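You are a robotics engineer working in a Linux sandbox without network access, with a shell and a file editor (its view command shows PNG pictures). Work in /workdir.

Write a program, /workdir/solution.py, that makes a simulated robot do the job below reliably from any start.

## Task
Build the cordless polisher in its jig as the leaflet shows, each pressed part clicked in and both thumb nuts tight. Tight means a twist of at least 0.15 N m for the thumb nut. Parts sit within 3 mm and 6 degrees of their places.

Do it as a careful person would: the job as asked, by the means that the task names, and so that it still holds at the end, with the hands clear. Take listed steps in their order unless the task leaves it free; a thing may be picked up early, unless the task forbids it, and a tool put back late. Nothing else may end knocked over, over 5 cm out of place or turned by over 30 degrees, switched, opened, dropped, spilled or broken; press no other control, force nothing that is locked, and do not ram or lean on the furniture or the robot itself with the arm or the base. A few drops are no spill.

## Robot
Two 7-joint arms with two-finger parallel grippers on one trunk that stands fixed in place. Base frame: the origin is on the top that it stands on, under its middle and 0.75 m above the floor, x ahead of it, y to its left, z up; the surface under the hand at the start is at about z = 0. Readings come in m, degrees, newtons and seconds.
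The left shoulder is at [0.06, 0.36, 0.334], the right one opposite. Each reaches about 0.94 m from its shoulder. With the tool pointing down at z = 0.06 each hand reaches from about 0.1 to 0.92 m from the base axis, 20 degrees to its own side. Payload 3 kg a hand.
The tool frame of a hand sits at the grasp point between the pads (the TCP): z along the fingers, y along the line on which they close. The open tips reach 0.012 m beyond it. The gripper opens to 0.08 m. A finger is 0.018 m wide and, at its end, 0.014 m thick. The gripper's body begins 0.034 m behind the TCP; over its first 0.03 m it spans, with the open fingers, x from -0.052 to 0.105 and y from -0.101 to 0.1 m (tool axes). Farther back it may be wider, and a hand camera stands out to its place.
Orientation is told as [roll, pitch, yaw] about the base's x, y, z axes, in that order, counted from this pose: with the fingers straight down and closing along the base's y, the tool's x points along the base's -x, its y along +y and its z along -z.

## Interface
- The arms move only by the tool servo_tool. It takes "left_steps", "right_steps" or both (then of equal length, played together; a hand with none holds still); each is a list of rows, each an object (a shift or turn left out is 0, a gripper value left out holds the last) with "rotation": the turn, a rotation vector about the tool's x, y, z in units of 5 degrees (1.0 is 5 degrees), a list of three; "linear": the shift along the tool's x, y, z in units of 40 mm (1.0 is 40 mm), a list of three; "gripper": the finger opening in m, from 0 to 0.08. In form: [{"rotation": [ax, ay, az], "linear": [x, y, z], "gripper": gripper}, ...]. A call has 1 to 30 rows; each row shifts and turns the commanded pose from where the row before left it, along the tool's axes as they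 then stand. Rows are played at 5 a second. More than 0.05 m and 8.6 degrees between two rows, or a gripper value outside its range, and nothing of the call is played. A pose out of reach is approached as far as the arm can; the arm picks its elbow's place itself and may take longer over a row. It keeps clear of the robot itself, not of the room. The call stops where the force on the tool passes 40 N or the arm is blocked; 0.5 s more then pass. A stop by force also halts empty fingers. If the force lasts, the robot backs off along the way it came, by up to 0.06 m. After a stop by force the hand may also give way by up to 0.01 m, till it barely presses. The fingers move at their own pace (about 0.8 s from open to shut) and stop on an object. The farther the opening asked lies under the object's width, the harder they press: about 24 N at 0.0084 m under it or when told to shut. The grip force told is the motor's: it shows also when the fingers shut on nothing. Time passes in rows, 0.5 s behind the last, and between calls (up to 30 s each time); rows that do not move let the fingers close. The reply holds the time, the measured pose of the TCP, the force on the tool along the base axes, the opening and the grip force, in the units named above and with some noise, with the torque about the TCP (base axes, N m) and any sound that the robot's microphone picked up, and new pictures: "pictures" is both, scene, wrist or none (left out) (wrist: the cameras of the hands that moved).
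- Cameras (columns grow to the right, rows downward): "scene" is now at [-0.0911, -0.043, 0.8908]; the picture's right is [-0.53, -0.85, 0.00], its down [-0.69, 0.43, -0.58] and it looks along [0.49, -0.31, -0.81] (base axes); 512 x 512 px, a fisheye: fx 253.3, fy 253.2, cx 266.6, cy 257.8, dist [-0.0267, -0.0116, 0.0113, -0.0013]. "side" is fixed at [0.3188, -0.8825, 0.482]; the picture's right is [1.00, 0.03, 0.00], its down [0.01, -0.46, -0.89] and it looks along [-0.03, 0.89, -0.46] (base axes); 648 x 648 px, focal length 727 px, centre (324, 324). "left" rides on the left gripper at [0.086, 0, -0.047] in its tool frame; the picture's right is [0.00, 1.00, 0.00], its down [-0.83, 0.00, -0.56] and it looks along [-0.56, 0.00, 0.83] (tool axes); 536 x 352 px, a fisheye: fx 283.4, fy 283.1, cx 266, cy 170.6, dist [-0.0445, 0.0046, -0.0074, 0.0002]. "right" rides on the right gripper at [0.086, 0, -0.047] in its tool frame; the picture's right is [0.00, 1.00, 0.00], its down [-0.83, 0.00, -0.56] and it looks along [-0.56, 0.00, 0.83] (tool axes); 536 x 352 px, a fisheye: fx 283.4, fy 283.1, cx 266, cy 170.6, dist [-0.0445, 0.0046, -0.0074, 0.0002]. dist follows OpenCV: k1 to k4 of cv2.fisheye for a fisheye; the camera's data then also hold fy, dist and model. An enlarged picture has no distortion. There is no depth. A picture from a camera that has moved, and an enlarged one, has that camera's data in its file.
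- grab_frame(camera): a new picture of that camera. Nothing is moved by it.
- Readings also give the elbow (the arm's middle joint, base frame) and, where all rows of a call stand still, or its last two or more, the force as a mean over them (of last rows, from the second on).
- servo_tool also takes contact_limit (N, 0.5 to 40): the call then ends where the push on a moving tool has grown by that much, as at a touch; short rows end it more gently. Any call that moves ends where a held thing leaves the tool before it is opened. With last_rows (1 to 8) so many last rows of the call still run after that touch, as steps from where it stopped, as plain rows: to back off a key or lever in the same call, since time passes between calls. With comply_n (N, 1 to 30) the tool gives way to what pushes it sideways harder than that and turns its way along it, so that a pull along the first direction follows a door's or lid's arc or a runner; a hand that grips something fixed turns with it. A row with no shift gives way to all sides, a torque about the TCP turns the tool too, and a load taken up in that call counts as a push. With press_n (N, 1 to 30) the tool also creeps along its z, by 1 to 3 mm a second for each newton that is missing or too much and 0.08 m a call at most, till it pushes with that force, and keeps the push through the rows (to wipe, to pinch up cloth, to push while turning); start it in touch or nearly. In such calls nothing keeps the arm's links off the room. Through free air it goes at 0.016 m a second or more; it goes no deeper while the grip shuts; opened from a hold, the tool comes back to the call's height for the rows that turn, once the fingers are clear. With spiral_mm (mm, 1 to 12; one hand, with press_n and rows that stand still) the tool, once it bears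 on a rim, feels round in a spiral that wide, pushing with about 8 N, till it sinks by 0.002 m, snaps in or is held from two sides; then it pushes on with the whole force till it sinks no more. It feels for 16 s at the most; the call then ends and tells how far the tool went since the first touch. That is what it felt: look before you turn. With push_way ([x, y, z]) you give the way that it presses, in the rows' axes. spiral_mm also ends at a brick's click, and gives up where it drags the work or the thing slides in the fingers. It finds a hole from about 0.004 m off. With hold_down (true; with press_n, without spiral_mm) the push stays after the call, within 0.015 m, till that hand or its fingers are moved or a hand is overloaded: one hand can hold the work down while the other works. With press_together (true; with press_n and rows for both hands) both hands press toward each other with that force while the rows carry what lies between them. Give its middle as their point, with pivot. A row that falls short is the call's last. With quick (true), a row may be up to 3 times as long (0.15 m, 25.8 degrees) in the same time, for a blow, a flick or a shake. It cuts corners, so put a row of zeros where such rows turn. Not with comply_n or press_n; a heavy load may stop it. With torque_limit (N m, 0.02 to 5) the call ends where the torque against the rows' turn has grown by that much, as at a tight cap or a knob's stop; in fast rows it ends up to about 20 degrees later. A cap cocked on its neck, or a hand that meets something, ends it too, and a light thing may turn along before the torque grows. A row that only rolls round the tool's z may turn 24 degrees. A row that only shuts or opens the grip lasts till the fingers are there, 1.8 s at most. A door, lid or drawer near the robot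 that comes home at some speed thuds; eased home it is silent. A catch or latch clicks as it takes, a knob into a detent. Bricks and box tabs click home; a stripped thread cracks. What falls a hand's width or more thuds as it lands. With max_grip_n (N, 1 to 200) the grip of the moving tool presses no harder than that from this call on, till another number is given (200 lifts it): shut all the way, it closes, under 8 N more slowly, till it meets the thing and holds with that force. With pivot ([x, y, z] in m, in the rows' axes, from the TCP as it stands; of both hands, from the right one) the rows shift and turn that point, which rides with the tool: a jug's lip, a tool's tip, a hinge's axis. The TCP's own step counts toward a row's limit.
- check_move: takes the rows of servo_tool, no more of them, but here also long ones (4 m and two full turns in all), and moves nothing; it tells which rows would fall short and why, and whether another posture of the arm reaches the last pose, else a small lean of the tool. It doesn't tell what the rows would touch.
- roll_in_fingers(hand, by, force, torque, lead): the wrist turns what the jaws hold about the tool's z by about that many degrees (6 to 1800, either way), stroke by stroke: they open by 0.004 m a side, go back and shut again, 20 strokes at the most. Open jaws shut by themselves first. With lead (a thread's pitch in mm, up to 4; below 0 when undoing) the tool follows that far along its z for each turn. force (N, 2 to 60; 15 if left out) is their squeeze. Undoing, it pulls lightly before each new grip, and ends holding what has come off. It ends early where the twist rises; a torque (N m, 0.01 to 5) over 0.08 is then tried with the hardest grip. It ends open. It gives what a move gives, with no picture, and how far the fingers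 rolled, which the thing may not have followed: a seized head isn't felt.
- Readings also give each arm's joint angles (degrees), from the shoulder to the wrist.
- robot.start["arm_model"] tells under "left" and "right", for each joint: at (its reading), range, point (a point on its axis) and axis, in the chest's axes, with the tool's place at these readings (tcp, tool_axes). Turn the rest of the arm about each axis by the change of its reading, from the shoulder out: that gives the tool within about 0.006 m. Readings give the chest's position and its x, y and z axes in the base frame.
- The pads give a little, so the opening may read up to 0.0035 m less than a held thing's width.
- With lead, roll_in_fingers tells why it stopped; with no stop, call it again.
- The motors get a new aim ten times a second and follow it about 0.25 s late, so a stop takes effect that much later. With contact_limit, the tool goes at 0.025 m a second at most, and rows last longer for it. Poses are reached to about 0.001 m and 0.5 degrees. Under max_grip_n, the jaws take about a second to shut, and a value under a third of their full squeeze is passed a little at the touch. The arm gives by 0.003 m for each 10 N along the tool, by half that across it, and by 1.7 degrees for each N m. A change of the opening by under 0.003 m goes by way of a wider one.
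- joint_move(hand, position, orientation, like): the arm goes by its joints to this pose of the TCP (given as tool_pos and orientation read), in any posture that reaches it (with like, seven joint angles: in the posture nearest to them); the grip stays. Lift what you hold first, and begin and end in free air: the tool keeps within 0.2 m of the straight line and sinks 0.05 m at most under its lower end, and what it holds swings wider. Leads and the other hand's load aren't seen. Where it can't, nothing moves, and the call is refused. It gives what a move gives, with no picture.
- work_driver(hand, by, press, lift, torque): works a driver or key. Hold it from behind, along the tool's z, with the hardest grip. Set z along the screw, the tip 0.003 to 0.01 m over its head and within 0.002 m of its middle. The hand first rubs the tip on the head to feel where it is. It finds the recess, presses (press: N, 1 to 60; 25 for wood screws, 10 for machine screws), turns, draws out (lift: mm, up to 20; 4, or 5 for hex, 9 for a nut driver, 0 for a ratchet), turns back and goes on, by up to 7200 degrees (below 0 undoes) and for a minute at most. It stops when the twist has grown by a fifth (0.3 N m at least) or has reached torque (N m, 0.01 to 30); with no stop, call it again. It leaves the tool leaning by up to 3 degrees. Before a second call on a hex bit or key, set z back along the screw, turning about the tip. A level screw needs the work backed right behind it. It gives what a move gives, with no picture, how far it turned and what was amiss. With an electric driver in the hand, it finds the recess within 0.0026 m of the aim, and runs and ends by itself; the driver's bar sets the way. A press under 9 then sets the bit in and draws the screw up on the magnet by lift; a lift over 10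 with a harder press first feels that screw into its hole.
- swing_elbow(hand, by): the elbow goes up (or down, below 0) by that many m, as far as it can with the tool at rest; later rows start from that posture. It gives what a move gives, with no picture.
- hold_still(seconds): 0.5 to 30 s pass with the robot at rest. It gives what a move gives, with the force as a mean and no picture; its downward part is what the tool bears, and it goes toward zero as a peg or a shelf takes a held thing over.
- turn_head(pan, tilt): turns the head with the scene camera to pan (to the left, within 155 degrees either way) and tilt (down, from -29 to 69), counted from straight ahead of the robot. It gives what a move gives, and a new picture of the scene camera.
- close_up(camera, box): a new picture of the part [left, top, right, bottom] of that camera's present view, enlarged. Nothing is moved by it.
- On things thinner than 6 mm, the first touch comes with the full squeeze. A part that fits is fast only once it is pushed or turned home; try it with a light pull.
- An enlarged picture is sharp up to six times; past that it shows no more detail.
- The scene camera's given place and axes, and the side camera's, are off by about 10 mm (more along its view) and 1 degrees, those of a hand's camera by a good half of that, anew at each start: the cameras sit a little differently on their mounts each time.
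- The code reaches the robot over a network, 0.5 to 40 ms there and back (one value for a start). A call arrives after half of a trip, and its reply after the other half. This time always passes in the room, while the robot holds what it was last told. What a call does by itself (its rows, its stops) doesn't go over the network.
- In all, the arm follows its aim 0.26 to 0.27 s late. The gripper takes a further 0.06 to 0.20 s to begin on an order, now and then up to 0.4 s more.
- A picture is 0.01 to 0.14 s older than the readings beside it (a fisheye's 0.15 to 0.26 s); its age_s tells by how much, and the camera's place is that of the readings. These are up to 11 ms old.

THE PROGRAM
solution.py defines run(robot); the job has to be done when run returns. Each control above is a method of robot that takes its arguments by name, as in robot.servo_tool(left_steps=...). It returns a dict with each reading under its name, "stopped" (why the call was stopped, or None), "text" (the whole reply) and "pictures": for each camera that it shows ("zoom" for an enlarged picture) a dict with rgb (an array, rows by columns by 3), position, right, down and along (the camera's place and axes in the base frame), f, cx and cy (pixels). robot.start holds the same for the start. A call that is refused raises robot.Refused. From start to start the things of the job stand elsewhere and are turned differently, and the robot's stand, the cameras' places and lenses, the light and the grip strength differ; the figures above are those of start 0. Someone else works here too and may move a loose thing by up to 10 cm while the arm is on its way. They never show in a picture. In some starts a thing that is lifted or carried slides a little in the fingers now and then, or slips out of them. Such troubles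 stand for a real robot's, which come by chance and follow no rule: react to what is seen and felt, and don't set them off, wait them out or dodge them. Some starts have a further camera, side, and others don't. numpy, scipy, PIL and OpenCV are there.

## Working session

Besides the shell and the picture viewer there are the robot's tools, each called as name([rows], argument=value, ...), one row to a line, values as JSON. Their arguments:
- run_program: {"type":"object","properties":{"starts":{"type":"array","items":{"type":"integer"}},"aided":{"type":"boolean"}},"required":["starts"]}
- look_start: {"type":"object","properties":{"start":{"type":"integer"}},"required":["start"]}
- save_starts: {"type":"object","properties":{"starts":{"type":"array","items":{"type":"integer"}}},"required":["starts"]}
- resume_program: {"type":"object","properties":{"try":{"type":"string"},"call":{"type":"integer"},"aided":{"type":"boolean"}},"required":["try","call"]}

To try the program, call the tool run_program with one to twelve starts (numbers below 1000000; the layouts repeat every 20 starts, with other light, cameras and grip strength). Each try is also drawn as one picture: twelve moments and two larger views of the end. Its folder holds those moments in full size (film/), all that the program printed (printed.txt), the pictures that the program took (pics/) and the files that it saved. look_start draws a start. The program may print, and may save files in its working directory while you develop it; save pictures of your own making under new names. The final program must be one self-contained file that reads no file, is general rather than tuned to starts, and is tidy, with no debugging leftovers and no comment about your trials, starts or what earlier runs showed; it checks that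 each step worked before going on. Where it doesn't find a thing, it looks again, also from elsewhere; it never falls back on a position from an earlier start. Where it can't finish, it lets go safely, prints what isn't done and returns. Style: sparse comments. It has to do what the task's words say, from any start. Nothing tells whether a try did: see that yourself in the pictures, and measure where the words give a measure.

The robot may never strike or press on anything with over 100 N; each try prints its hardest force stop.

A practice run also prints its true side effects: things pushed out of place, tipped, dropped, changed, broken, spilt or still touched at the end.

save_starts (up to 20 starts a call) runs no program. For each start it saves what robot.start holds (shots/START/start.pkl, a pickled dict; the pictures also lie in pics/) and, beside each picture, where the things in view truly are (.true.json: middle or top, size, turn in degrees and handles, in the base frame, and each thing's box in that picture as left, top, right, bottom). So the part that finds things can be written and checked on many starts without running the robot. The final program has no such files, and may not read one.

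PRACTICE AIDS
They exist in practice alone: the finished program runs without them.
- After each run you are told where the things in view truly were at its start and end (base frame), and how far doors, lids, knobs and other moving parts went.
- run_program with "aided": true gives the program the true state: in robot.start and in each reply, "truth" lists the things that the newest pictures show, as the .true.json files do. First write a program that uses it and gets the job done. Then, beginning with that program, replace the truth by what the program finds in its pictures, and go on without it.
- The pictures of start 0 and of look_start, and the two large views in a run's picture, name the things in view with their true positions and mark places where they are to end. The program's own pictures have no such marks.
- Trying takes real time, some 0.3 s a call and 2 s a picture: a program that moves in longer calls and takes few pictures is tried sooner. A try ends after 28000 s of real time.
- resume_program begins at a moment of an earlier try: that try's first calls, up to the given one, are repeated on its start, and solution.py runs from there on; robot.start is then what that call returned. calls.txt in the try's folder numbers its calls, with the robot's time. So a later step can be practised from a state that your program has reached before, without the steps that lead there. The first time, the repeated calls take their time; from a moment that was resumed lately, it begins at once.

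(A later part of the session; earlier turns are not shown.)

run_program(starts=[15,19,27,28,29,30,31,32,33,34,35,36], aided=true)

```text
start 15: the program ran to its end; ended at 1439 s after 1072 calls; force stops 8, the hardest at 102 N; side effects: none; picture: runs/028_start15/film.png
truly, at the start (base frame, m): ball bearing middle [0.307, 0.155, 0.012], turned -90.0 degrees; spindle bush middle [0.227, 0.215, 0.012], turned -90.0 degrees; motor middle [0.227, 0.285, 0.017], turned -90.0 degrees; battery pack middle [0.302, 0.355, 0.016], turned -90.0 degrees; top shell middle [0.316, -0.327, 0.018], turned -90.0 degrees; balance ring middle [0.227, 0.355, 0.012], turned -90.0 degrees; geared spindle middle [0.232, 0.155, 0.035], turned -90.0 degrees; speed control middle [0.307, 0.215, 0.028], turned -90.0 degrees; switch middle [0.307, 0.27, 0.028], turned -90.0 degrees; thumb nut middle [0.227, -0.21, 0.012], turned -90.0 degrees; thumb nut middle [0.227, -0.265, 0.012], turned -90.0 degrees; speed wheel middle [0.209, 0.06, 0.012], turned -90.0 degrees; power button middle [0.209, -0.12, 0.012], turned -90.0 degrees; backing plate middle [0.23, -0.345, 0.02], turned -90.0 degrees; polishing pad middle [0.23, -0.43, 0.017], turned -90.0 degrees; white helmet right vent slider middle [0.702, -0.182, 0.246], slid to -0.0 (shut 0.0, open 0.009)
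truly, at the end (base frame, m): ball bearing middle [0.273, 0.079, 0.016], turned 47.0 degrees; spindle bush middle [0.273, 0.079, 0.032], turned -163.0 degrees; motor middle [0.272, 0.037, 0.021], turned -90.0 degrees; battery pack middle [0.273, -0.108, 0.02], turned -90.0 degrees; top shell middle [0.273, -0.03, 0.031], turned -90.0 degrees; balance ring middle [0.273, 0.079, 0.049], turned -155.0 degrees; geared spindle middle [0.273, 0.079, 0.039], turned -125.0 degrees; speed control middle [0.273, -0.031, 0.032], turned -90.0 degrees; switch middle [0.273, -0.058, 0.031], turned -90.0 degrees; thumb nut middle [0.273, 0.0, 0.049], turned 52.0 degrees; thumb nut middle [0.273, -0.155, 0.049], turned 38.0 degrees; speed wheel middle [0.273, -0.031, 0.05], turned 16.0 degrees; power button middle [0.273, -0.058, 0.05], turned -15.0 degrees; backing plate middle [0.273, 0.079, 0.07], turned -47.0 degrees; polishing pad middle [0.273, 0.079, 0.088], turned -29.0 degrees; polisher housing middle [0.273, -0.031, 0.03], turned -90.0 degrees
truly, parts that move: white helmet right vent slider slides from 0 (shut) to 9 (open) mm: -0 at the start, -0 to -0 on the way, -0 at the end; red helmet visor turns from 0 (shut) to 75 (open) degrees: 39.6 at the start, 39.6 to 39.6 on the way, 39.6 at the end

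start 19: the program ran to its end; ended at 1344 s after 995 calls; force stops 0; side effects: none; picture: runs/028_start19/film.png
truly, at the start (base frame, m): ball bearing middle [0.307, 0.155, 0.012], turned -90.0 degrees; spindle bush middle [0.227, 0.215, 0.012], turned -90.0 degrees; motor middle [0.227, 0.285, 0.017], turned -90.0 degrees; battery pack middle [0.302, 0.355, 0.016], turned -90.0 degrees; top shell middle [0.316, -0.327, 0.018], turned -90.0 degrees; balance ring middle [0.227, 0.355, 0.012], turned -90.0 degrees; geared spindle middle [0.232, 0.155, 0.035], turned -90.0 degrees; speed control middle [0.307, 0.215, 0.028], turned -90.0 degrees; switch middle [0.307, 0.27, 0.028], turned -90.0 degrees; thumb nut middle [0.227, -0.21, 0.012], turned -90.0 degrees; thumb nut middle [0.227, -0.265, 0.012], turned -90.0 degrees; speed wheel middle [0.209, 0.06, 0.012], turned -90.0 degrees; power button middle [0.209, -0.12, 0.012], turned -90.0 degrees; backing plate middle [0.23, -0.345, 0.02], turned -90.0 degrees; polishing pad middle [0.23, -0.43, 0.017], turned -90.0 degrees; red helmet right vent slider middle [0.643, 0.419, 0.207], slid to -0.0 (shut 0.0, open 0.009)
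truly, at the end (base frame, m): ball bearing middle [0.273, 0.079, 0.016], turned 50.0 degrees; spindle bush middle [0.273, 0.078, 0.032], turned -153.0 degrees; motor middle [0.272, 0.037, 0.021], turned -90.0 degrees; battery pack middle [0.273, -0.109, 0.02], turned -90.0 degrees; top shell middle [0.273, -0.031, 0.031], turned -90.0 degrees; balance ring middle [0.273, 0.079, 0.049], turned -152.0 degrees; geared spindle middle [0.273, 0.079, 0.039], turned -119.0 degrees; speed control middle [0.273, -0.031, 0.032], turned -90.0 degrees; switch middle [0.273, -0.058, 0.032], turned -90.0 degrees; thumb nut middle [0.273, 0.0, 0.049], turned 50.0 degrees; thumb nut middle [0.273, -0.155, 0.049], turned 39.0 degrees; speed wheel middle [0.273, -0.031, 0.05], turned 15.0 degrees; power button middle [0.273, -0.058, 0.05], turned -14.0 degrees; backing plate middle [0.273, 0.079, 0.07], turned -43.0 degrees; polishing pad middle [0.273, 0.079, 0.088], turned -30.0 degrees; polisher housing middle [0.273, -0.031, 0.03], turned -90.0 degrees
truly, parts that move: red helmet right vent slider slides from 0 (shut) to 9 (open) mm: -0 at the start, -0 to -0 on the way, -0 at the end; white helmet right vent slider slides from 0 (shut) to 9 (open) mm: -0 at the start, -0 to -0 on the way, -0 at the end

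start 27: the program ran to its end; ended at 1053 s after 699 calls; force stops 0; side effects: none; picture: runs/028_start27/film.png
truly, at the start (base frame, m): ball bearing middle [0.307, 0.155, 0.012], turned -90.0 degrees; spindle bush middle [0.227, 0.215, 0.012], turned -90.0 degrees; motor middle [0.227, 0.285, 0.017], turned -90.0 degrees; battery pack middle [0.302, 0.355, 0.016], turned -90.0 degrees; top shell middle [0.316, -0.327, 0.018], turned -90.0 degrees; balance ring middle [0.227, 0.355, 0.012], turned -90.0 degrees; geared spindle middle [0.232, 0.155, 0.035], turned -90.0 degrees; speed control middle [0.307, 0.215, 0.028], turned -90.0 degrees; switch middle [0.307, 0.27, 0.028], turned -90.0 degrees; thumb nut middle [0.227, -0.21, 0.012], turned -90.0 degrees; thumb nut middle [0.227, -0.265, 0.012], turned -90.0 degrees; speed wheel middle [0.209, 0.06, 0.012], turned -90.0 degrees; power button middle [0.209, -0.12, 0.012], turned -90.0 degrees; backing plate middle [0.23, -0.345, 0.02], turned -90.0 degrees; polishing pad middle [0.23, -0.43, 0.017], turned -90.0 degrees; red helmet right vent slider middle [0.643, 0.419, 0.207], slid to -0.0 (shut 0.0, open 0.009)
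truly, at the end (base frame, m): ball bearing middle [0.272, 0.081, 0.016], turned 46.0 degrees; spindle bush middle [0.272, 0.081, 0.032], turned -157.0 degrees; motor middle [0.271, 0.039, 0.021], turned -90.0 degrees; battery pack middle [0.271, -0.107, 0.02], turned -90.0 degrees; top shell middle [0.272, -0.029, 0.031], turned -90.0 degrees; balance ring middle [0.227, 0.355, 0.012], turned -90.0 degrees; geared spindle middle [0.272, 0.081, 0.039], turned -119.0 degrees; speed control middle [0.272, -0.029, 0.032], turned -90.0 degrees; switch middle [0.272, -0.057, 0.033], turned -90.0 degrees; thumb nut middle [0.272, 0.002, 0.049], turned 51.0 degrees; thumb nut middle [0.272, -0.153, 0.049], turned 44.0 degrees; speed wheel middle [0.208, 0.152, 0.012], turned -88.0 degrees; power button middle [0.272, -0.057, 0.052], turned -15.0 degrees; backing plate middle [0.23, -0.345, 0.02], turned -90.0 degrees; polishing pad middle [0.23, -0.43, 0.017], turned -90.0 degrees; polisher housing middle [0.272, -0.029, 0.03], turned -90.0 degrees
truly, parts that move: red helmet right vent slider slides from 0 (shut) to 9 (open) mm: -0 at the start, -0 to -0 on the way, -0 at the end
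speed wheel: the fingers did not close on the speed wheel
speed wheel: the speed wheel has to be set down and taken afresh
speed wheel: stopped in row 4 (left hand): the held thing left the tool; the commanded pose is now the measured one
speed wheel: no way was found to take the speed wheel
speed wheel: no way was found to take the speed wheel
Stopped: no way was found to take the speed wheel
Not done: speed wheel, balance ring, backing plate, polishing pad

start 28: the program ran to its end; ended at 1420 s after 1062 calls; force stops 1, the hardest at 139 N; side effects: none; picture: runs/028_start28/film.png
truly, at the start (base frame, m): ball bearing middle [0.307, 0.155, 0.012], turned -90.0 degrees; spindle bush middle [0.227, 0.215, 0.012], turned -90.0 degrees; motor middle [0.227, 0.285, 0.017], turned -90.0 degrees; battery pack middle [0.302, 0.355, 0.016], turned -90.0 degrees; top shell middle [0.316, -0.327, 0.018], turned -90.0 degrees; balance ring middle [0.227, 0.355, 0.012], turned -90.0 degrees; geared spindle middle [0.232, 0.155, 0.035], turned -90.0 degrees; speed control middle [0.307, 0.215, 0.028], turned -90.0 degrees; switch middle [0.307, 0.27, 0.028], turned -90.0 degrees; thumb nut middle [0.227, -0.21, 0.012], turned -90.0 degrees; thumb nut middle [0.227, -0.265, 0.012], turned -90.0 degrees; speed wheel middle [0.209, 0.06, 0.012], turned -90.0 degrees; power button middle [0.209, -0.12, 0.012], turned -90.0 degrees; backing plate middle [0.23, -0.345, 0.02], turned -90.0 degrees; polishing pad middle [0.23, -0.43, 0.017], turned -90.0 degrees; red helmet right vent slider middle [0.643, 0.419, 0.207], slid to -0.0 (shut 0.0, open 0.009)
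truly, at the end (base frame, m): ball bearing middle [0.273, 0.079, 0.016], turned 52.0 degrees; spindle bush middle [0.273, 0.078, 0.032], turned -150.0 degrees; motor middle [0.273, 0.037, 0.021], turned -90.0 degrees; battery pack middle [0.273, -0.109, 0.02], turned -90.0 degrees; top shell middle [0.272, -0.031, 0.031], turned -90.0 degrees; balance ring middle [0.273, 0.078, 0.049], turned -150.0 degrees; geared spindle middle [0.273, 0.078, 0.039], turned -116.0 degrees; speed control middle [0.273, -0.031, 0.032], turned -90.0 degrees; switch middle [0.272, -0.058, 0.031], turned -90.0 degrees; thumb nut middle [0.273, 0.0, 0.049], turned 51.0 degrees; thumb nut middle [0.272, -0.155, 0.049], turned 39.0 degrees; speed wheel middle [0.273, -0.031, 0.05], turned 15.0 degrees; power button middle [0.272, -0.058, 0.05], turned -15.0 degrees; backing plate middle [0.273, 0.078, 0.07], turned -42.0 degrees; polishing pad middle [0.273, 0.078, 0.088], turned -30.0 degrees; polisher housing middle [0.273, -0.031, 0.03], turned -90.0 degrees
truly, parts that move: red helmet right vent slider slides from 0 (shut) to 9 (open) mm: -0 at the start, -0 to -0 on the way, -0 at the end; white helmet right vent slider slides from 0 (shut) to 9 (open) mm: -0 at the start, -0 to -0 on the way, -0 at the end
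balance ring: stopped in row 2 (right hand): the held thing left the tool; the commanded pose is now the measured one

start 29: the program ran to its end; ended at 1407 s after 1067 calls; force stops 0; side effects: none; picture: runs/028_start29/film.png
truly, at the start (base frame, m): ball bearing middle [0.307, 0.155, 0.012], turned -90.0 degrees; spindle bush middle [0.227, 0.215, 0.012], turned -90.0 degrees; motor middle [0.227, 0.285, 0.017], turned -90.0 degrees; battery pack middle [0.302, 0.355, 0.016], turned -90.0 degrees; top shell middle [0.316, -0.327, 0.018], turned -90.0 degrees; balance ring middle [0.227, 0.355, 0.012], turned -90.0 degrees; geared spindle middle [0.232, 0.155, 0.035], turned -90.0 degrees; speed control middle [0.307, 0.215, 0.028], turned -90.0 degrees; switch middle [0.307, 0.27, 0.028], turned -90.0 degrees; thumb nut middle [0.227, -0.21, 0.012], turned -90.0 degrees; thumb nut middle [0.227, -0.265, 0.012], turned -90.0 degrees; speed wheel middle [0.209, 0.06, 0.012], turned -90.0 degrees; power button middle [0.209, -0.12, 0.012], turned -90.0 degrees; backing plate middle [0.23, -0.345, 0.02], turned -90.0 degrees; polishing pad middle [0.23, -0.43, 0.017], turned -90.0 degrees; red helmet right vent slider middle [0.643, 0.419, 0.207], slid to -0.0 (shut 0.0, open 0.009)
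truly, at the end (base frame, m): ball bearing middle [0.273, 0.079, 0.016], turned 52.0 degrees; spindle bush middle [0.273, 0.079, 0.032], turned -148.0 degrees; motor middle [0.272, 0.037, 0.021], turned -90.0 degrees; battery pack middle [0.273, -0.109, 0.02], turned -90.0 degrees; top shell middle [0.273, -0.031, 0.031], turned -90.0 degrees; balance ring middle [0.273, 0.078, 0.049], turned -151.0 degrees; geared spindle middle [0.273, 0.078, 0.039], turned -117.0 degrees; speed control middle [0.273, -0.031, 0.032], turned -90.0 degrees; switch middle [0.273, -0.058, 0.032], turned -90.0 degrees; thumb nut middle [0.273, 0.0, 0.049], turned 39.0 degrees; thumb nut middle [0.272, -0.155, 0.049], turned 40.0 degrees; speed wheel middle [0.273, -0.031, 0.05], turned 15.0 degrees; power button middle [0.273, -0.058, 0.05], turned -14.0 degrees; backing plate middle [0.273, 0.078, 0.07], turned -43.0 degrees; polishing pad middle [0.273, 0.078, 0.088], turned -30.0 degrees; polisher housing middle [0.273, -0.031, 0.03], turned -90.0 degrees
truly, parts that move: red helmet right vent slider slides from 0 (shut) to 9 (open) mm: -0 at the start, -0 to -0 on the way, -0 at the end; white helmet right vent slider slides from 0 (shut) to 9 (open) mm: -0 at the start, -0 to -0 on the way, -0 at the end
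top shell: joint_move was refused: it found no way there; nothing moved

start 30: the program ran to its end; ended at 1140 s after 773 calls; force stops 1, the hardest at 119 N; side effects: none; picture: runs/028_start30/film.png
truly, at the start (base frame, m): ball bearing middle [0.307, 0.155, 0.012], turned -90.0 degrees; spindle bush middle [0.227, 0.215, 0.012], turned -90.0 degrees; motor middle [0.227, 0.285, 0.017], turned -90.0 degrees; battery pack middle [0.302, 0.355, 0.016], turned -90.0 degrees; top shell middle [0.316, -0.327, 0.018], turned -90.0 degrees; balance ring middle [0.227, 0.355, 0.012], turned -90.0 degrees; geared spindle middle [0.232, 0.155, 0.035], turned -90.0 degrees; speed control middle [0.307, 0.215, 0.028], turned -90.0 degrees; switch middle [0.307, 0.27, 0.028], turned -90.0 degrees; thumb nut middle [0.227, -0.21, 0.012], turned -90.0 degrees; thumb nut middle [0.227, -0.265, 0.012], turned -90.0 degrees; speed wheel middle [0.209, 0.06, 0.012], turned -90.0 degrees; power button middle [0.209, -0.12, 0.012], turned -90.0 degrees; backing plate middle [0.23, -0.345, 0.02], turned -90.0 degrees; polishing pad middle [0.23, -0.43, 0.017], turned -90.0 degrees; red helmet right vent slider middle [0.643, 0.419, 0.207], slid to -0.0 (shut 0.0, open 0.009)
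truly, at the end (base frame, m): ball bearing middle [0.273, 0.079, 0.016], turned 51.0 degrees; spindle bush middle [0.273, 0.079, 0.032], turned -152.0 degrees; motor middle [0.273, 0.037, 0.021], turned -90.0 degrees; battery pack middle [0.273, -0.108, 0.02], turned -90.0 degrees; top shell middle [0.273, -0.032, 0.031], turned -90.0 degrees; balance ring middle [0.273, 0.079, 0.049], turned -130.0 degrees; geared spindle middle [0.273, 0.079, 0.039], turned -118.0 degrees; speed control middle [0.272, -0.031, 0.032], turned -90.0 degrees; switch middle [0.273, -0.058, 0.032], turned -90.0 degrees; thumb nut middle [0.272, 0.0, 0.049], turned 39.0 degrees; thumb nut middle [0.272, -0.155, 0.049], turned 44.0 degrees; speed wheel middle [0.272, -0.031, 0.05], turned 13.0 degrees; power button middle [0.273, -0.058, 0.051], turned -15.0 degrees; backing plate middle [0.273, 0.079, 0.07], turned -44.0 degrees; polishing pad middle [0.23, -0.43, 0.017], turned -90.0 degrees; polisher housing middle [0.272, -0.031, 0.03], turned -90.0 degrees
truly, parts that move: red helmet right vent slider slides from 0 (shut) to 9 (open) mm: -0 at the start, -0 to -0 on the way, -0 at the end; white helmet visor turns from 0 (shut) to 75 (open) degrees: -0 at the start, -0 to -0 on the way, -0 at the end
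Stopped: stopped in row 1 (left hand): the force on the tool passed its limit at 119 N (the readings are from after the stop); the commanded pose is now the measured one
Not done: polishing pad

start 31: the program ran to its end; ended at 1491 s after 1101 calls; force stops 3, the hardest at 123 N; side effects: none; picture: runs/028_start31/film.png
truly, at the start (base frame, m): ball bearing middle [0.307, 0.155, 0.012], turned -90.0 degrees; spindle bush middle [0.227, 0.215, 0.012], turned -90.0 degrees; motor middle [0.227, 0.285, 0.017], turned -90.0 degrees; battery pack middle [0.302, 0.355, 0.016], turned -90.0 degrees; top shell middle [0.316, -0.327, 0.018], turned -90.0 degrees; balance ring middle [0.227, 0.355, 0.012], turned -90.0 degrees; geared spindle middle [0.232, 0.155, 0.035], turned -90.0 degrees; speed control middle [0.307, 0.215, 0.028], turned -90.0 degrees; switch middle [0.307, 0.27, 0.028], turned -90.0 degrees; thumb nut middle [0.227, -0.21, 0.012], turned -90.0 degrees; thumb nut middle [0.227, -0.265, 0.012], turned -90.0 degrees; speed wheel middle [0.209, 0.06, 0.012], turned -90.0 degrees; power button middle [0.209, -0.12, 0.012], turned -90.0 degrees; backing plate middle [0.23, -0.345, 0.02], turned -90.0 degrees; polishing pad middle [0.23, -0.43, 0.017], turned -90.0 degrees; white helmet right vent slider middle [0.702, -0.182, 0.246], slid to -0.0 (shut 0.0, open 0.009)
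truly, at the end (base frame, m): ball bearing middle [0.273, 0.079, 0.016], turned 47.0 degrees; spindle bush middle [0.273, 0.078, 0.032], turned -78.0 degrees; motor middle [0.273, 0.037, 0.021], turned -90.0 degrees; battery pack middle [0.273, -0.109, 0.02], turned -90.0 degrees; top shell middle [0.272, -0.031, 0.031], turned -90.0 degrees; balance ring middle [0.273, 0.078, 0.049], turned -150.0 degrees; geared spindle middle [0.273, 0.078, 0.039], turned -114.0 degrees; speed control middle [0.273, -0.031, 0.032], turned -91.0 degrees; switch middle [0.273, -0.058, 0.031], turned -90.0 degrees; thumb nut middle [0.273, 0.0, 0.049], turned 50.0 degrees; thumb nut middle [0.273, -0.155, 0.049], turned 39.0 degrees; speed wheel middle [0.273, -0.031, 0.05], turned 15.0 degrees; power button middle [0.273, -0.058, 0.05], turned -14.0 degrees; backing plate middle [0.273, 0.078, 0.07], turned 41.0 degrees; polishing pad middle [0.273, 0.078, 0.088], turned -30.0 degrees; polisher housing middle [0.273, -0.031, 0.03], turned -90.0 degrees
truly, parts that move: white helmet right vent slider slides from 0 (shut) to 9 (open) mm: -0 at the start, -0 to -0 on the way, -0 at the end; red helmet right vent slider slides from 0 (shut) to 9 (open) mm: -0 at the start, -0 to -0 on the way, -0 at the end
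spindle bush: the fingers did not close on the spindle bush

start 32: the program ran to its end; ended at 1493 s after 1120 calls; force stops 4, the hardest at 172 N; side effects: none; picture: runs/028_start32/film.png
truly, at the start (base frame, m): ball bearing middle [0.307, 0.155, 0.012], turned -90.0 degrees; spindle bush middle [0.227, 0.215, 0.012], turned -90.0 degrees; motor middle [0.227, 0.285, 0.017], turned -90.0 degrees; battery pack middle [0.302, 0.355, 0.016], turned -90.0 degrees; top shell middle [0.316, -0.327, 0.018], turned -90.0 degrees; balance ring middle [0.227, 0.355, 0.012], turned -90.0 degrees; geared spindle middle [0.232, 0.155, 0.035], turned -90.0 degrees; speed control middle [0.307, 0.215, 0.028], turned -90.0 degrees; switch middle [0.307, 0.27, 0.028], turned -90.0 degrees; thumb nut middle [0.227, -0.21, 0.012], turned -90.0 degrees; thumb nut middle [0.227, -0.265, 0.012], turned -90.0 degrees; speed wheel middle [0.209, 0.06, 0.012], turned -90.0 degrees; power button middle [0.209, -0.12, 0.012], turned -90.0 degrees; backing plate middle [0.23, -0.345, 0.02], turned -90.0 degrees; polishing pad middle [0.23, -0.43, 0.017], turned -90.0 degrees; white helmet right vent slider middle [0.702, -0.182, 0.246], slid to -0.0 (shut 0.0, open 0.009)
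truly, at the end (base frame, m): ball bearing middle [0.273, 0.079, 0.016], turned 50.0 degrees; spindle bush middle [0.274, 0.079, 0.032], turned -150.0 degrees; motor middle [0.272, 0.037, 0.021], turned -90.0 degrees; battery pack middle [0.273, -0.108, 0.02], turned -90.0 degrees; top shell middle [0.273, -0.031, 0.031], turned -90.0 degrees; balance ring middle [0.274, 0.079, 0.049], turned -147.0 degrees; geared spindle middle [0.274, 0.079, 0.039], turned -114.0 degrees; speed control middle [0.273, -0.031, 0.032], turned -90.0 degrees; switch middle [0.273, -0.058, 0.032], turned -90.0 degrees; thumb nut middle [0.273, 0.0, 0.049], turned 52.0 degrees; thumb nut middle [0.273, -0.155, 0.049], turned 41.0 degrees; speed wheel middle [0.273, -0.031, 0.05], turned 15.0 degrees; power button middle [0.273, -0.058, 0.05], turned -13.0 degrees; backing plate middle [0.274, 0.079, 0.07], turned 39.0 degrees; polishing pad middle [0.274, 0.079, 0.088], turned -61.0 degrees; polisher housing middle [0.273, -0.031, 0.03], turned -90.0 degrees
truly, parts that move: white helmet right vent slider slides from 0 (shut) to 9 (open) mm: -0 at the start, -0 to -0 on the way, -0 at the end; red helmet right vent slider slides from 0 (shut) to 9 (open) mm: -0 at the start, -0 to -0 on the way, -0 at the end
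polishing pad: the fingers did not close on the polishing pad

start 33: the program ran to its end; ended at 1160 s after 825 calls; force stops 5, the hardest at 92 N; side effects: none; picture: runs/028_start33/film.png
truly, at the start (base frame, m): ball bearing middle [0.307, 0.155, 0.012], turned -90.0 degrees; spindle bush middle [0.227, 0.215, 0.012], turned -90.0 degrees; motor middle [0.227, 0.285, 0.017], turned -90.0 degrees; battery pack middle [0.302, 0.355, 0.016], turned -90.0 degrees; top shell middle [0.316, -0.327, 0.018], turned -90.0 degrees; balance ring middle [0.227, 0.355, 0.012], turned -90.0 degrees; geared spindle middle [0.232, 0.155, 0.035], turned -90.0 degrees; speed control middle [0.307, 0.215, 0.028], turned -90.0 degrees; switch middle [0.307, 0.27, 0.028], turned -90.0 degrees; thumb nut middle [0.227, -0.21, 0.012], turned -90.0 degrees; thumb nut middle [0.227, -0.265, 0.012], turned -90.0 degrees; speed wheel middle [0.209, 0.06, 0.012], turned -90.0 degrees; power button middle [0.209, -0.12, 0.012], turned -90.0 degrees; backing plate middle [0.23, -0.345, 0.02], turned -90.0 degrees; polishing pad middle [0.23, -0.43, 0.017], turned -90.0 degrees; white helmet right vent slider middle [0.702, -0.182, 0.246], slid to -0.0 (shut 0.0, open 0.009)
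truly, at the end (base frame, m): ball bearing middle [0.272, 0.08, 0.016], turned 46.0 degrees; spindle bush middle [0.273, 0.079, 0.032], turned -154.0 degrees; motor middle [0.272, 0.037, 0.021], turned -90.0 degrees; battery pack middle [0.273, -0.108, 0.02], turned -90.0 degrees; top shell middle [0.272, -0.03, 0.031], turned -90.0 degrees; balance ring middle [0.272, 0.08, 0.049], turned -153.0 degrees; geared spindle middle [0.273, 0.079, 0.039], turned -119.0 degrees; speed control middle [0.272, -0.031, 0.032], turned -90.0 degrees; switch middle [0.273, -0.058, 0.032], turned -90.0 degrees; thumb nut middle [0.273, 0.0, 0.049], turned 52.0 degrees; thumb nut middle [0.272, -0.155, 0.049], turned 42.0 degrees; speed wheel middle [0.272, -0.031, 0.05], turned 15.0 degrees; power button middle [0.273, -0.058, 0.05], turned -12.0 degrees; backing plate middle [0.273, 0.079, 0.07], turned -45.0 degrees; polishing pad middle [0.23, -0.43, 0.017], turned -90.0 degrees; polisher housing middle [0.272, -0.031, 0.03], turned -90.0 degrees
truly, parts that move: white helmet right vent slider slides from 0 (shut) to 9 (open) mm: -0 at the start, -0 to -0 on the way, -0 at the end; red helmet right vent slider slides from 0 (shut) to 9 (open) mm: -0 at the start, -0 to -0 on the way, -0 at the end
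Stopped: stopped in row 1 (left hand): the force on the tool passed its limit at 52 N (the readings are from after the stop); the commanded pose is now the measured one
Not done: polishing pad

start 34: the program ran to its end; ended at 1379 s after 1028 calls; force stops 1, the hardest at 104 N; side effects: none; picture: runs/028_start34/film.png
truly, at the start (base frame, m): ball bearing middle [0.307, 0.155, 0.012], turned -90.0 degrees; spindle bush middle [0.227, 0.215, 0.012], turned -90.0 degrees; motor middle [0.227, 0.285, 0.017], turned -90.0 degrees; battery pack middle [0.302, 0.355, 0.016], turned -90.0 degrees; top shell middle [0.316, -0.327, 0.018], turned -90.0 degrees; balance ring middle [0.227, 0.355, 0.012], turned -90.0 degrees; geared spindle middle [0.232, 0.155, 0.035], turned -90.0 degrees; speed control middle [0.307, 0.215, 0.028], turned -90.0 degrees; switch middle [0.307, 0.27, 0.028], turned -90.0 degrees; thumb nut middle [0.227, -0.21, 0.012], turned -90.0 degrees; thumb nut middle [0.227, -0.265, 0.012], turned -90.0 degrees; speed wheel middle [0.209, 0.06, 0.012], turned -90.0 degrees; power button middle [0.209, -0.12, 0.012], turned -90.0 degrees; backing plate middle [0.23, -0.345, 0.02], turned -90.0 degrees; polishing pad middle [0.23, -0.43, 0.017], turned -90.0 degrees; white helmet right vent slider middle [0.702, -0.182, 0.246], slid to -0.0 (shut 0.0, open 0.009)
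truly, at the end (base frame, m): ball bearing middle [0.273, 0.079, 0.016], turned 48.0 degrees; spindle bush middle [0.274, 0.078, 0.032], turned -158.0 degrees; motor middle [0.273, 0.037, 0.021], turned -90.0 degrees; battery pack middle [0.273, -0.109, 0.02], turned -90.0 degrees; top shell middle [0.273, -0.031, 0.031], turned -90.0 degrees; balance ring middle [0.273, 0.079, 0.049], turned -153.0 degrees; geared spindle middle [0.273, 0.079, 0.039], turned -120.0 degrees; speed control middle [0.273, -0.031, 0.032], turned -90.0 degrees; switch middle [0.273, -0.058, 0.032], turned -90.0 degrees; thumb nut middle [0.273, 0.0, 0.049], turned 47.0 degrees; thumb nut middle [0.273, -0.155, 0.049], turned 40.0 degrees; speed wheel middle [0.273, -0.031, 0.05], turned 15.0 degrees; power button middle [0.273, -0.058, 0.05], turned -10.0 degrees; backing plate middle [0.273, 0.079, 0.07], turned -44.0 degrees; polishing pad middle [0.273, 0.079, 0.088], turned -41.0 degrees; polisher housing middle [0.273, -0.031, 0.03], turned -90.0 degrees
truly, parts that move: white helmet right vent slider slides from 0 (shut) to 9 (open) mm: -0 at the start, -0 to -0 on the way, -0 at the end; red helmet visor turns from 0 (shut) to 75 (open) degrees: 39.6 at the start, 39.6 to 39.6 on the way, 39.6 at the end
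polishing pad: the fingers did not close on the polishing pad

start 35: the program ran to its end; ended at 1454 s after 1106 calls; force stops 3, the hardest at 102 N; side effects: none; picture: runs/028_start35/film.png
truly, at the start (base frame, m): ball bearing middle [0.307, 0.155, 0.012], turned -90.0 degrees; spindle bush middle [0.227, 0.215, 0.012], turned -90.0 degrees; motor middle [0.227, 0.285, 0.017], turned -90.0 degrees; battery pack middle [0.302, 0.355, 0.016], turned -90.0 degrees; top shell middle [0.316, -0.327, 0.018], turned -90.0 degrees; balance ring middle [0.227, 0.355, 0.012], turned -90.0 degrees; geared spindle middle [0.232, 0.155, 0.035], turned -90.0 degrees; speed control middle [0.307, 0.215, 0.028], turned -90.0 degrees; switch middle [0.307, 0.27, 0.028], turned -90.0 degrees; thumb nut middle [0.227, -0.21, 0.012], turned -90.0 degrees; thumb nut middle [0.227, -0.265, 0.012], turned -90.0 degrees; speed wheel middle [0.209, 0.06, 0.012], turned -90.0 degrees; power button middle [0.209, -0.12, 0.012], turned -90.0 degrees; backing plate middle [0.23, -0.345, 0.02], turned -90.0 degrees; polishing pad middle [0.23, -0.43, 0.017], turned -90.0 degrees; white helmet right vent slider middle [0.702, -0.182, 0.246], slid to -0.0 (shut 0.0, open 0.009)
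truly, at the end (base frame, m): ball bearing middle [0.273, 0.079, 0.016], turned 46.0 degrees; spindle bush middle [0.273, 0.078, 0.032], turned -153.0 degrees; motor middle [0.272, 0.037, 0.021], turned -90.0 degrees; battery pack middle [0.273, -0.109, 0.02], turned -90.0 degrees; top shell middle [0.272, -0.031, 0.031], turned -90.0 degrees; balance ring middle [0.273, 0.079, 0.049], turned -152.0 degrees; geared spindle middle [0.273, 0.079, 0.039], turned -118.0 degrees; speed control middle [0.273, -0.031, 0.032], turned -90.0 degrees; switch middle [0.273, -0.058, 0.032], turned -90.0 degrees; thumb nut middle [0.273, 0.0, 0.049], turned 50.0 degrees; thumb nut middle [0.273, -0.155, 0.049], turned 45.0 degrees; speed wheel middle [0.273, -0.031, 0.05], turned 15.0 degrees; power button middle [0.273, -0.058, 0.05], turned -14.0 degrees; backing plate middle [0.273, 0.079, 0.07], turned -43.0 degrees; polishing pad middle [0.273, 0.079, 0.088], turned -30.0 degrees; polisher housing middle [0.273, -0.031, 0.03], turned -90.0 degrees
truly, parts that move: white helmet right vent slider slides from 0 (shut) to 9 (open) mm: -0 at the start, -0 to -0 on the way, -0 at the end; red helmet right vent slider slides from 0 (shut) to 9 (open) mm: -0 at the start, -0 to -0 on the way, -0 at the end

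start 36: the program ran to its end; ended at 1413 s after 1050 calls; force stops 1, the hardest at 81 N; side effects: none; picture: runs/028_start36/film.png
truly, at the start (base frame, m): ball bearing middle [0.307, 0.155, 0.012], turned -90.0 degrees; spindle bush middle [0.227, 0.215, 0.012], turned -90.0 degrees; motor middle [0.227, 0.285, 0.017], turned -90.0 degrees; battery pack middle [0.302, 0.355, 0.016], turned -90.0 degrees; top shell middle [0.316, -0.327, 0.018], turned -90.0 degrees; balance ring middle [0.227, 0.355, 0.012], turned -90.0 degrees; geared spindle middle [0.232, 0.155, 0.035], turned -90.0 degrees; speed control middle [0.307, 0.215, 0.028], turned -90.0 degrees; switch middle [0.307, 0.27, 0.028], turned -90.0 degrees; thumb nut middle [0.227, -0.21, 0.012], turned -90.0 degrees; thumb nut middle [0.227, -0.265, 0.012], turned -90.0 degrees; speed wheel middle [0.209, 0.06, 0.012], turned -90.0 degrees; power button middle [0.209, -0.12, 0.012], turned -90.0 degrees; backing plate middle [0.23, -0.345, 0.02], turned -90.0 degrees; polishing pad middle [0.23, -0.43, 0.017], turned -90.0 degrees; red helmet right vent slider middle [0.643, 0.419, 0.207], slid to -0.0 (shut 0.0, open 0.009)
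truly, at the end (base frame, m): ball bearing middle [0.273, 0.079, 0.016], turned 48.0 degrees; spindle bush middle [0.273, 0.078, 0.032], turned -137.0 degrees; motor middle [0.272, 0.037, 0.021], turned -90.0 degrees; battery pack middle [0.273, -0.108, 0.02], turned -90.0 degrees; top shell middle [0.273, -0.031, 0.031], turned -90.0 degrees; balance ring middle [0.273, 0.079, 0.049], turned -157.0 degrees; geared spindle middle [0.273, 0.079, 0.039], turned -100.0 degrees; speed control middle [0.273, -0.031, 0.032], turned -90.0 degrees; switch middle [0.273, -0.058, 0.032], turned -90.0 degrees; thumb nut middle [0.273, 0.0, 0.049], turned 47.0 degrees; thumb nut middle [0.273, -0.155, 0.049], turned 40.0 degrees; speed wheel middle [0.273, -0.031, 0.05], turned 15.0 degrees; power button middle [0.273, -0.058, 0.05], turned -15.0 degrees; backing plate middle [0.273, 0.079, 0.07], turned -42.0 degrees; polishing pad middle [0.273, 0.079, 0.088], turned -29.0 degrees; polisher housing middle [0.273, -0.031, 0.03], turned -90.0 degrees
truly, parts that move: red helmet right vent slider slides from 0 (shut) to 9 (open) mm: -0 at the start, -0 to -0 on the way, -0 at the end; white helmet right vent slider slides from 0 (shut) to 9 (open) mm: -0 at the start, -0 to -0 on the way, -0 at the end
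```

```bash
cd /workdir; grep -h TRIAL runs/028_start*/log.txt | python3 -c "
import sys,collections,re
D=collections.defaultdict(lambda:[0,[],[]])
for l in sys.stdin:
    w=l.split(); D[w[2]][0]+=int(w[3]); D[w[2]][1]+=re.findall(r\"'(\d+)'\",l); D[w[2]][2].append(w[-1])
for k,v in D.items(): print(k,v[0],v[1],v[2][:4])
"; for f in runs/028_start*/log.txt; do awk -v f=${f:14:2} '/TRIAL/{print f,$3,"<-",s; s=""; next} /==/{if (s!="") print f,"before",$3,s; s=""} /limit at/{match($0,/at [0-9]+ N/); s=s" "$1"s:"substr($0,RSTART+3,RLENGTH-5)} END{if (s!="") print f,"end",s}' $f | grep -E "s:[0-9]"; done; grep -h eased runs/028_start*/log.txt | cut -c6- | tr -s ' ' | tr '\n' ';' | cut -c1-600
```

```text
spindle-grip 120 [] ['-8.9..-7.3', '-9.5..-8.4', '-8.9..-7.4', '-8.8..-7.0']
spindle-closed 300 [] ['-0.6..-0.1', '-0.3..0.1', '-0.1..0.3', '-0.1..0.4']
spindle-one 300 [] ['-0.5..-0.2', '-0.2..0.1', '-0.1..0.3', '-0.0..0.4']
speed-closed 144 [] ['-0.4..-0.0', '-0.1..0.4', '0.2..0.5', '0.3..0.6']
switch-closed 144 [] ['-0.4..-0.0', '-0.2..0.2', '0.1..0.5', '0.2..0.6']
plate-disc 275 ['70', '56', '80', '40', '103', '71', '79', '63', '82'] ['-0.6..0.2', '-0.3..0.2', '0.0..0.4', '-0.1..0.4']
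plate-one 180 ['102', '66', '62', '76', '139', '123', '123', '115', '172', '108', '109', '104', '102', '81'] ['-0.6..0.1', '-0.1..0.4', '0.3..0.7', '0.1..0.6']
pad 180 [] ['-0.5..-0.2', '-0.2..0.2', '0.1..0.6', '0.0..0.3']
wheel 180 [] ['-0.6..-0.2', '-0.3..0.1', '-0.0..0.4', '-0.1..0.3']
button 180 [] ['-0.7..-0.5', '-0.5..-0.2', '-0.2..0.3', '-0.3..-0.0']
15 plate-disc <-  1113s:70 1139s:56 1141s:80 1146s:40
15 plate-one <-  1166s:102 1169s:66 1187s:62 1207s:76
28 plate-one <-  1184s:139
30 end  1138s:119 <run_path>.Trouble:s:119
31 plate-one <-  1216s:123 1220s:123 1228s:115
32 plate-disc <-  1162s:103
32 plate-one <-  1193s:172 1217s:108 1224s:109
33 plate-disc <-  1079s:71 1094s:79 1124s:63
33 end  1140s:92 1158s:52 <run_path>.Trouble:s:52
34 plate-one <-  1108s:104
35 before ball  39s:40
35 plate-disc <-  1143s:82
35 plate-one <-  1233s:102
36 plate-one <-  1162s:81
 eased 49.2 15.5; eased 54.199999999999996 12.4; eased 48.9 13.0; eased 54.199999999999996 13.3; eased 48.4 21.8; eased 54.0 22.5; eased 48.800000000000004 26.3; eased 53.8 22.9; eased 49.099999999999994 16.1; eased 47.9 19.7; eased 53.900000000000006 20.5; eased 48.0 23.6; eased 54.0 25.2; eased 48.599999999999994 23.6; eased 48.800000000000004 13.5; eased 54.699999999999996 14.0; eased 48.9 20.7; eased 54.199999999999996 20.7; eased 49.3 13.1; eased 54.199999999999996 10.8;
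```

```bash
cd /workdir; head -14 runs/028_start35/log.txt | cut -c1-170; sed -n '/== speed wheel/,$p' runs/028_start27/log.txt | grep -v "^  File\|^    " | cut -c1-170 | head -40; grep -B3 -A8 "TROUBLE" runs/028_start29/log.txt | cut -c1-170; grep -h -E "SHORT|visit" runs/028_start*/log.txt | cut -c1-330
```

```text
  14 cal view [272.16 -31.24  10.33] 90.20 0.96
  19 cal view [270.49 -28.99  11.49] 89.98 0.79
  24 cal view [270.45 -31.67   9.29] 90.18 0.84
  30 cal view [271.48 -28.53  10.34] 90.26 0.94
  30 CAL left [ 0.45 -4.58  2.79 -0.57  0.27  0.23] [271.76 -29.97   6.62] 90.06 [0.93 0.78 0.8  0.92]
  39    STOP servo_tool stopped in row 12 (left hand): the force on the tool passed its limit at 40 N (the readings are from after the stop); the commanded pose is now th
  39    floor True 5.90 [-0.6  2.5  2.6]
  42 CAL left [ 0.42 -5.38  3.47 -0.7   0.28  0.23] [271.75 -29.95   5.9 ] 90.07 [0.94 0.72 0.8  0.92]
  90 cal view [269.81 -31.54  12.37] 90.46 0.95
  96 cal view [274.57 -34.88  12.3 ] 90.66 0.84
 101 cal view [273.18 -30.73  13.03] 90.40 0.81
 106 cal view [274.4  -28.44  12.57] 90.47 0.92
 106 CAL right [ 4.5  -2.98  7.44 -0.37 -0.87  0.07] [272.06 -29.91   5.9 ] 90.02 [0.91 0.83 0.81 0.91]
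 130 == ball bearing call 55
 936 == speed wheel call 629
 937    pin 0.67 [ 1.21 -0.28] [272.61 -30.93]
 937    plan -195.0 0 0 30.0 tried 0 room 12.2
 942    inspect [(0.98, '[209.05  59.86   6.  ] 0.00', 'TRUE-off [-0.05  0.14  0.5 ] yaw -90.0 tilt 0')] [0.98 0.41]
 946    settle 3 [-0.   -0.57 -1.  ]
 948    grip [-0.85  1.14 -0.3 ] gap 0.0 33.9
 948 TROUBLE the fingers did not close on the speed wheel
 958    hunt 0.0 [274.01 -34.22  43.47] 89.84 tilt 0.0 TRUE-off [-66.01 186.22 -36.97] yaw -88.0 tilt 0
 958    hunt 0.0 [273.82 -33.86  43.69] 89.84 tilt 0.0 TRUE-off [-65.82 185.86 -37.19] yaw -88.0 tilt 0
 958    hunt 0.0 [261.99 111.08   1.51] 0.00 tilt 0.0 TRUE-off [-53.99  40.92   4.99] yaw -88.0 tilt 0
 958    hunt 0.0 [243.89  45.73  -4.78] 0.00 tilt 0.0 TRUE-off [-35.89 106.27  11.28] yaw -88.0 tilt 0
 958    hunt 0.0 [239.69  42.92   4.03] 0.00 tilt 0.0 TRUE-off [-31.69 109.08   2.47] yaw -88.0 tilt 0
 958    hunt 0.0 [244.14  50.91  -5.18] 0.00 tilt 0.0 TRUE-off [-36.14 101.09  11.68] yaw -88.0 tilt 0
 958    hunt 0.0 [238.14  54.02   9.34] 0.00 tilt 0.0 TRUE-off [-30.14  97.98  -2.84] yaw -88.0 tilt 0
 958    hunt 0.0 [250.39 100.77  18.23] 0.00 tilt 0.0 TRUE-off [-42.39  51.23 -11.73] yaw -88.0 tilt 0
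 958    hunt 0.0 [258.07 116.14  12.09] 0.00 tilt 0.0 TRUE-off [-50.07  35.86  -5.59] yaw -88.0 tilt 0
 958    hunt 0.0 [237.86  46.16   9.52] 0.00 tilt 0.0 TRUE-off [-29.86 105.84  -3.02] yaw -88.0 tilt 0
 973    hunt 0.57 [ 269.56 -152.9    51.  ] 2.69 tilt 35.1 TRUE-off [-64.07 306.83 -43.5 ] yaw -88.0 tilt 0
 982    pin 0.7 [ 0.91 -0.37] [272.31 -31.02]
 982    plan -45.0 0 0 30.9 tried 0 room 5.1
 989    settle 4 [ 0.05 -0.19  0.91]
 992    grip [ 0.61  0.1  -0.21] gap 17.9 44.1
 992 TROUBLE the speed wheel has to be set down and taken afresh
 992    plan -195.0 0 0 30.0 tried 0 room 12.2
 992    carry [82, 82, 82, 79, 70, 70, 76, 79, 79, 79, 79, 76, 70, 67, 67, 67, 64, 43, 41, 41]
 994    STOP servo_tool stopped in row 4 (left hand): the held thing left the tool; the commanded pose is now the measured one
1001    hunt 0.68 [ 271.47 -153.36   39.22] -0.09 tilt 5.5 TRUE-off [-63.27 305.85 -32.7 ] yaw -88.0 tilt 0
1001    hunt 0.67 [ 271.41 -152.71   39.36] -1.03 tilt 11.7 TRUE-off [-63.27 305.81 -32.75] yaw -88.0 tilt 0
1001    hunt 0.63 [ 269.31 -153.07   37.28] 0.00 tilt 0.0 TRUE-off [-61.31 305.07 -30.78] yaw -88.0 tilt 0
1001    hunt 0.63 [ 271.11 -152.76   42.34] -0.64 tilt 21.8 TRUE-off [-64.65 303.42 -35.44] yaw -88.0 tilt 0
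1001    hunt 0.58 [ 272.42 -155.52   38.94] -2.98 tilt 27.6 TRUE-off [-65.09 305.06 -31.81] yaw -88.0 tilt 0
1001    hunt 0.57 [ 279.34 -159.34   38.01] -1.36 tilt 28.3 TRUE-off [-68.91 310.37 -30.85] yaw -88.0 tilt 0
1001    hunt 0.53 [ 270.61 -159.58   39.22] 0.00 tilt 0.0 TRUE-off [-62.61 311.58 -32.72] yaw -88.0 tilt 0
1001    hunt 0.53 [ 267.95 -155.7    34.24] -1.55 tilt 38.3 TRUE-off [-63.35 307.5  -26.56] yaw -88.0 tilt 0
1010    pin 0.68 [0.31 0.93] [271.72 -29.71]
1019 TROUBLE no way was found to take the speed wheel
1034    hunt 0.67 [ 272.95 -152.06   47.78] 0.00 tilt 0.0 TRUE-off [-64.95 304.06 -41.28] yaw -88.0 tilt 0
1034    hunt 0.65 [ 270.56 -151.77   47.94] 1.56 tilt 23.3 TRUE-off [-63.96 305.43 -40.99] yaw -88.0 tilt 0
1034    hunt 0.65 [ 272.09 -154.33   44.75] -1.55 tilt 18.2 TRUE-off [-63.51 307.95 -37.98] yaw -88.0 tilt 0
1034    hunt 0.63 [ 271.82 -153.92   38.33] -0.21 tilt 13.4 TRUE-off [-62.96 306.85 -31.68] yaw -88.0 tilt 0
 367    placed 0.9 [-0.19 -0.04] 0.08 app 1.00 TRUE-off [0.24 0.21 0.1 ] yaw -90.0 tilt 0
 367 == top shell call 239
 367    seen {'bearing': [], 'spindle': [], 'bush': [], 'motor': [], 'switch': [], 'speed': [], 'battery': [], 'lid': [(0.94, [317, -326])], 'nut': [(0.96, [227, -209]), 
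 370 TROUBLE joint_move was refused: it found no way there; nothing moved
 379    pin 0.95 [0.39 0.12] [271.86   0.91]
 381    pin 0.89 [ 0.22 -0.13] [ 272.09 -154.34]
 381    studs [271.9  -30.22   6.  ] 90.09 155.2
 381    plan -89.7 0 0 70.0 tried 0 room 8.2
 383    inspect [(0.89, '[ 315.72 -327.13    6.  ] 90.10', 'TRUE-off [0.28 0.13 0.  ] yaw -90.0 tilt 0')] [0.89 0.89]
 385    settle 0 [-0.06  0.35 -0.9 ]
 389    grip [ 0.08 -0.17 -0.1 ] gap 55.3 41.9
 389    carry [79, 82, 85, 85, 85, 85, 85, 85, 85, 85, 85, 85, 91, 100, 100, 100]
 270    SHORT [-0.59  2.51 -3.71] [ 68.7  38.3   0.   96.6   0.1  45.2 -20.9] ['t: 269.6']
 293    SHORT [ 2.23 -0.88 -3.41] [ 59.9  -6.2  -5.4 161.7  -2.3  24.4 -33.4] ['t: 292.8']
 299    SHORT [ 0.27 -3.81 -1.81] [ 68.   37.7  -1.4 109.9   1.8  32.4 -24.5] ['t: 299.1']
 370    SHORT [ 2.03 -3.8  -2.41] [ 64.2  19.1   3.3 125.3  -2.2  35.7 -20.7] ['t: 369.6']
 372    SHORT [0.19 5.69 1.19] [ 67.4  46.7   2.6  81.1  -2.6  52.3 -19.1] ['t: 372.1']
 400    SHORT [-3.5  -0.15  1.99] [ 53.1  -0.4   0.4 165.2   1.   15.3 -36.9] ['t: 400.1']
 979    SHORT [ -0.13 -10.06   0.59] [ 37.   66.7  59.5  78.8 -58.8  67.7 -44.8] ['t: 979.3']
 991    SHORT [-1.26  0.35 -4.11] [ -8.8  46.4  69.4 134.1 -64.9  48.6  17. ] ['t: 991.1']
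  54    SHORT [-1.93  3.78 -0.7 ] [ 40.   24.2  31.9 112.  -16.8  48.4  -8.9] ['t: 54.3']
  66    SHORT [ 2.91 -4.02  0.5 ] [ 51.9  43.7  28.3  79.9 -21.8  61.9  -6. ] ['t: 65.7']
 274    SHORT [ 4.17 -2.56 -0.7 ] [ 74.2  45.2  -6.7  95.8   7.6  39.4 -26.3] ['t: 273.7']
 300    SHORT [ 2.21  4.49 -0.1 ] [ 74.4  31.   -8.  109.2   6.2  40.  -26.2] ['t: 300.1']
 371    SHORT [2.25 1.09 3.7 ] [ 64.7  17.9   2.7 126.2  -1.9  35.8 -21.3] ['t: 371.0']
 407    SHORT [ 1.9  -1.36 -3.5 ] [ 56.5  14.6   4.3 147.   -3.3  18.5 -26.5] ['t: 406.6']
 921    SHORT [ 0.19 -4.16  1.5 ] [ 64.4   0.5 -10.9 164.1   0.9  15.2 -38. ] ['t: 921.4']
 230    SHORT [0.51 0.75 3.97] [ 71.1  31.6   3.9 110.4  -0.2  30.6 -15.8] ['t: 229.7']
 261    SHORT [ 3.18 -2.54 -0.3 ] [ 67.2  37.6   1.2  97.4  -0.8  45.1 -21.4] ['t: 260.9']
1211    SHORT [3.64 1.17 1.49] [ 66.7  65.6  15.7  50.    1.7  61.7 -77.7] ['t: 1210.9', 'stops so far: 1, the hardest at 139 N']
1028    SHORT [-1.8   0.41 -4.23] [ 49.   50.5  33.1  86.5 -24.5  47.  -47.5] ['t: 1028.3']
  91    SHORT [-1.05  4.02 -2.25] [ 60.5   5.4   3.4 149.3  -0.9  25.3  64.8] ['t: 90.7']
 185    SHORT [2.84 2.3  1.9 ] [ 62.4  16.9   8.8 128.3  -4.5  35.1 -45.3] ['t: 185.4']
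 282    SHORT [-4.53  3.07 -0.51] [ 63.9  31.4  11.2 115.6  -2.8  18.4 -14.8] ['t: 281.7']
 344    SHORT [ 0.52 -4.6  -0.6 ] [ 65.4  29.5   1.1 111.6  -0.7  38.8 -23. ] ['t: 344.4']
 346    SHORT [-1.83  3.54 -2.1 ] [ 65.6  38.7   1.5 108.   -1.6  33.5 -22.3] ['t: 346.5']
 419    SHORT [2.48 3.84 0.1 ] [ 72.8  54.4  -4.6  78.2   5.1  47.8 -23.5] ['t: 419.4']
1086    SHORT [-3.16 -3.51  2.3 ] [ 56.4 -14.9  -3.1 164.5  -1.8  30.3 -34.8] ['t: 1086.4']
1093    SHORT [-1.06 10.03 -1.4 ] [  39.6   58.8   50.5   83.1  -48.7   61.3 -107.9] ['t: 1093.0']
1318    SHORT [-1.26 -4.61 -0.3 ] [ -9.1 -14.4  70.5 163.   32.3  25.6 -58.8] ['t: 1318.0', 'stops so far: 3, the hardest at 123 N']
 331    SHORT [ 3.16 -3.15  3.2 ] [ 67.3  51.8   5.2  71.5  -4.7  56.8 -16.5] ['t: 331.3']
 405    SHORT [-3.43  1.94 -2.7 ] [ 50.6   0.6   2.5 165.3   0.1  14.1 -37. ] ['t: 404.8']
 901    SHORT [ 1.88 -2.76 -2.5 ] [ 65.1   6.9  -2.  143.3   0.5  29.6 -27.3] ['t: 901.3']
1055    SHORT [-0.37  9.66  1.6 ] [  39.6   58.9   50.8   82.6  -48.7   62.  -107.4] ['t: 1055.1']
1096    SHORT [1.47 3.84 0.5 ] [-16.2  -5.8  73.3 164.7  18.   18.  -50.1] ['t: 1096.3']
1277    SHORT [ 3.52 -2.32 -0.6 ] [ 62.9  67.   21.4  47.5 -21.4  68.4 -40.2] ['t: 1276.7', 'stops so far: 4, the hardest at 172 N']
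  80    SHORT [-1.1  2.4  3.1] [ 31.8   0.9  32.2 122.1  -0.5  56.9 -25.6] ['t: 79.8']
 407    SHORT [3.59 1.57 4.  ] [ 57.4  18.    9.7 126.5  -5.1  35.7 -19.6] ['t: 407.4', 'stops so far: 1, the hardest at 40 N']
 275    SHORT [3.64 0.74 1.9 ] [ 68.1  37.8   0.3  96.6  -0.5  45.6 -20.4] ['t: 274.9']
```

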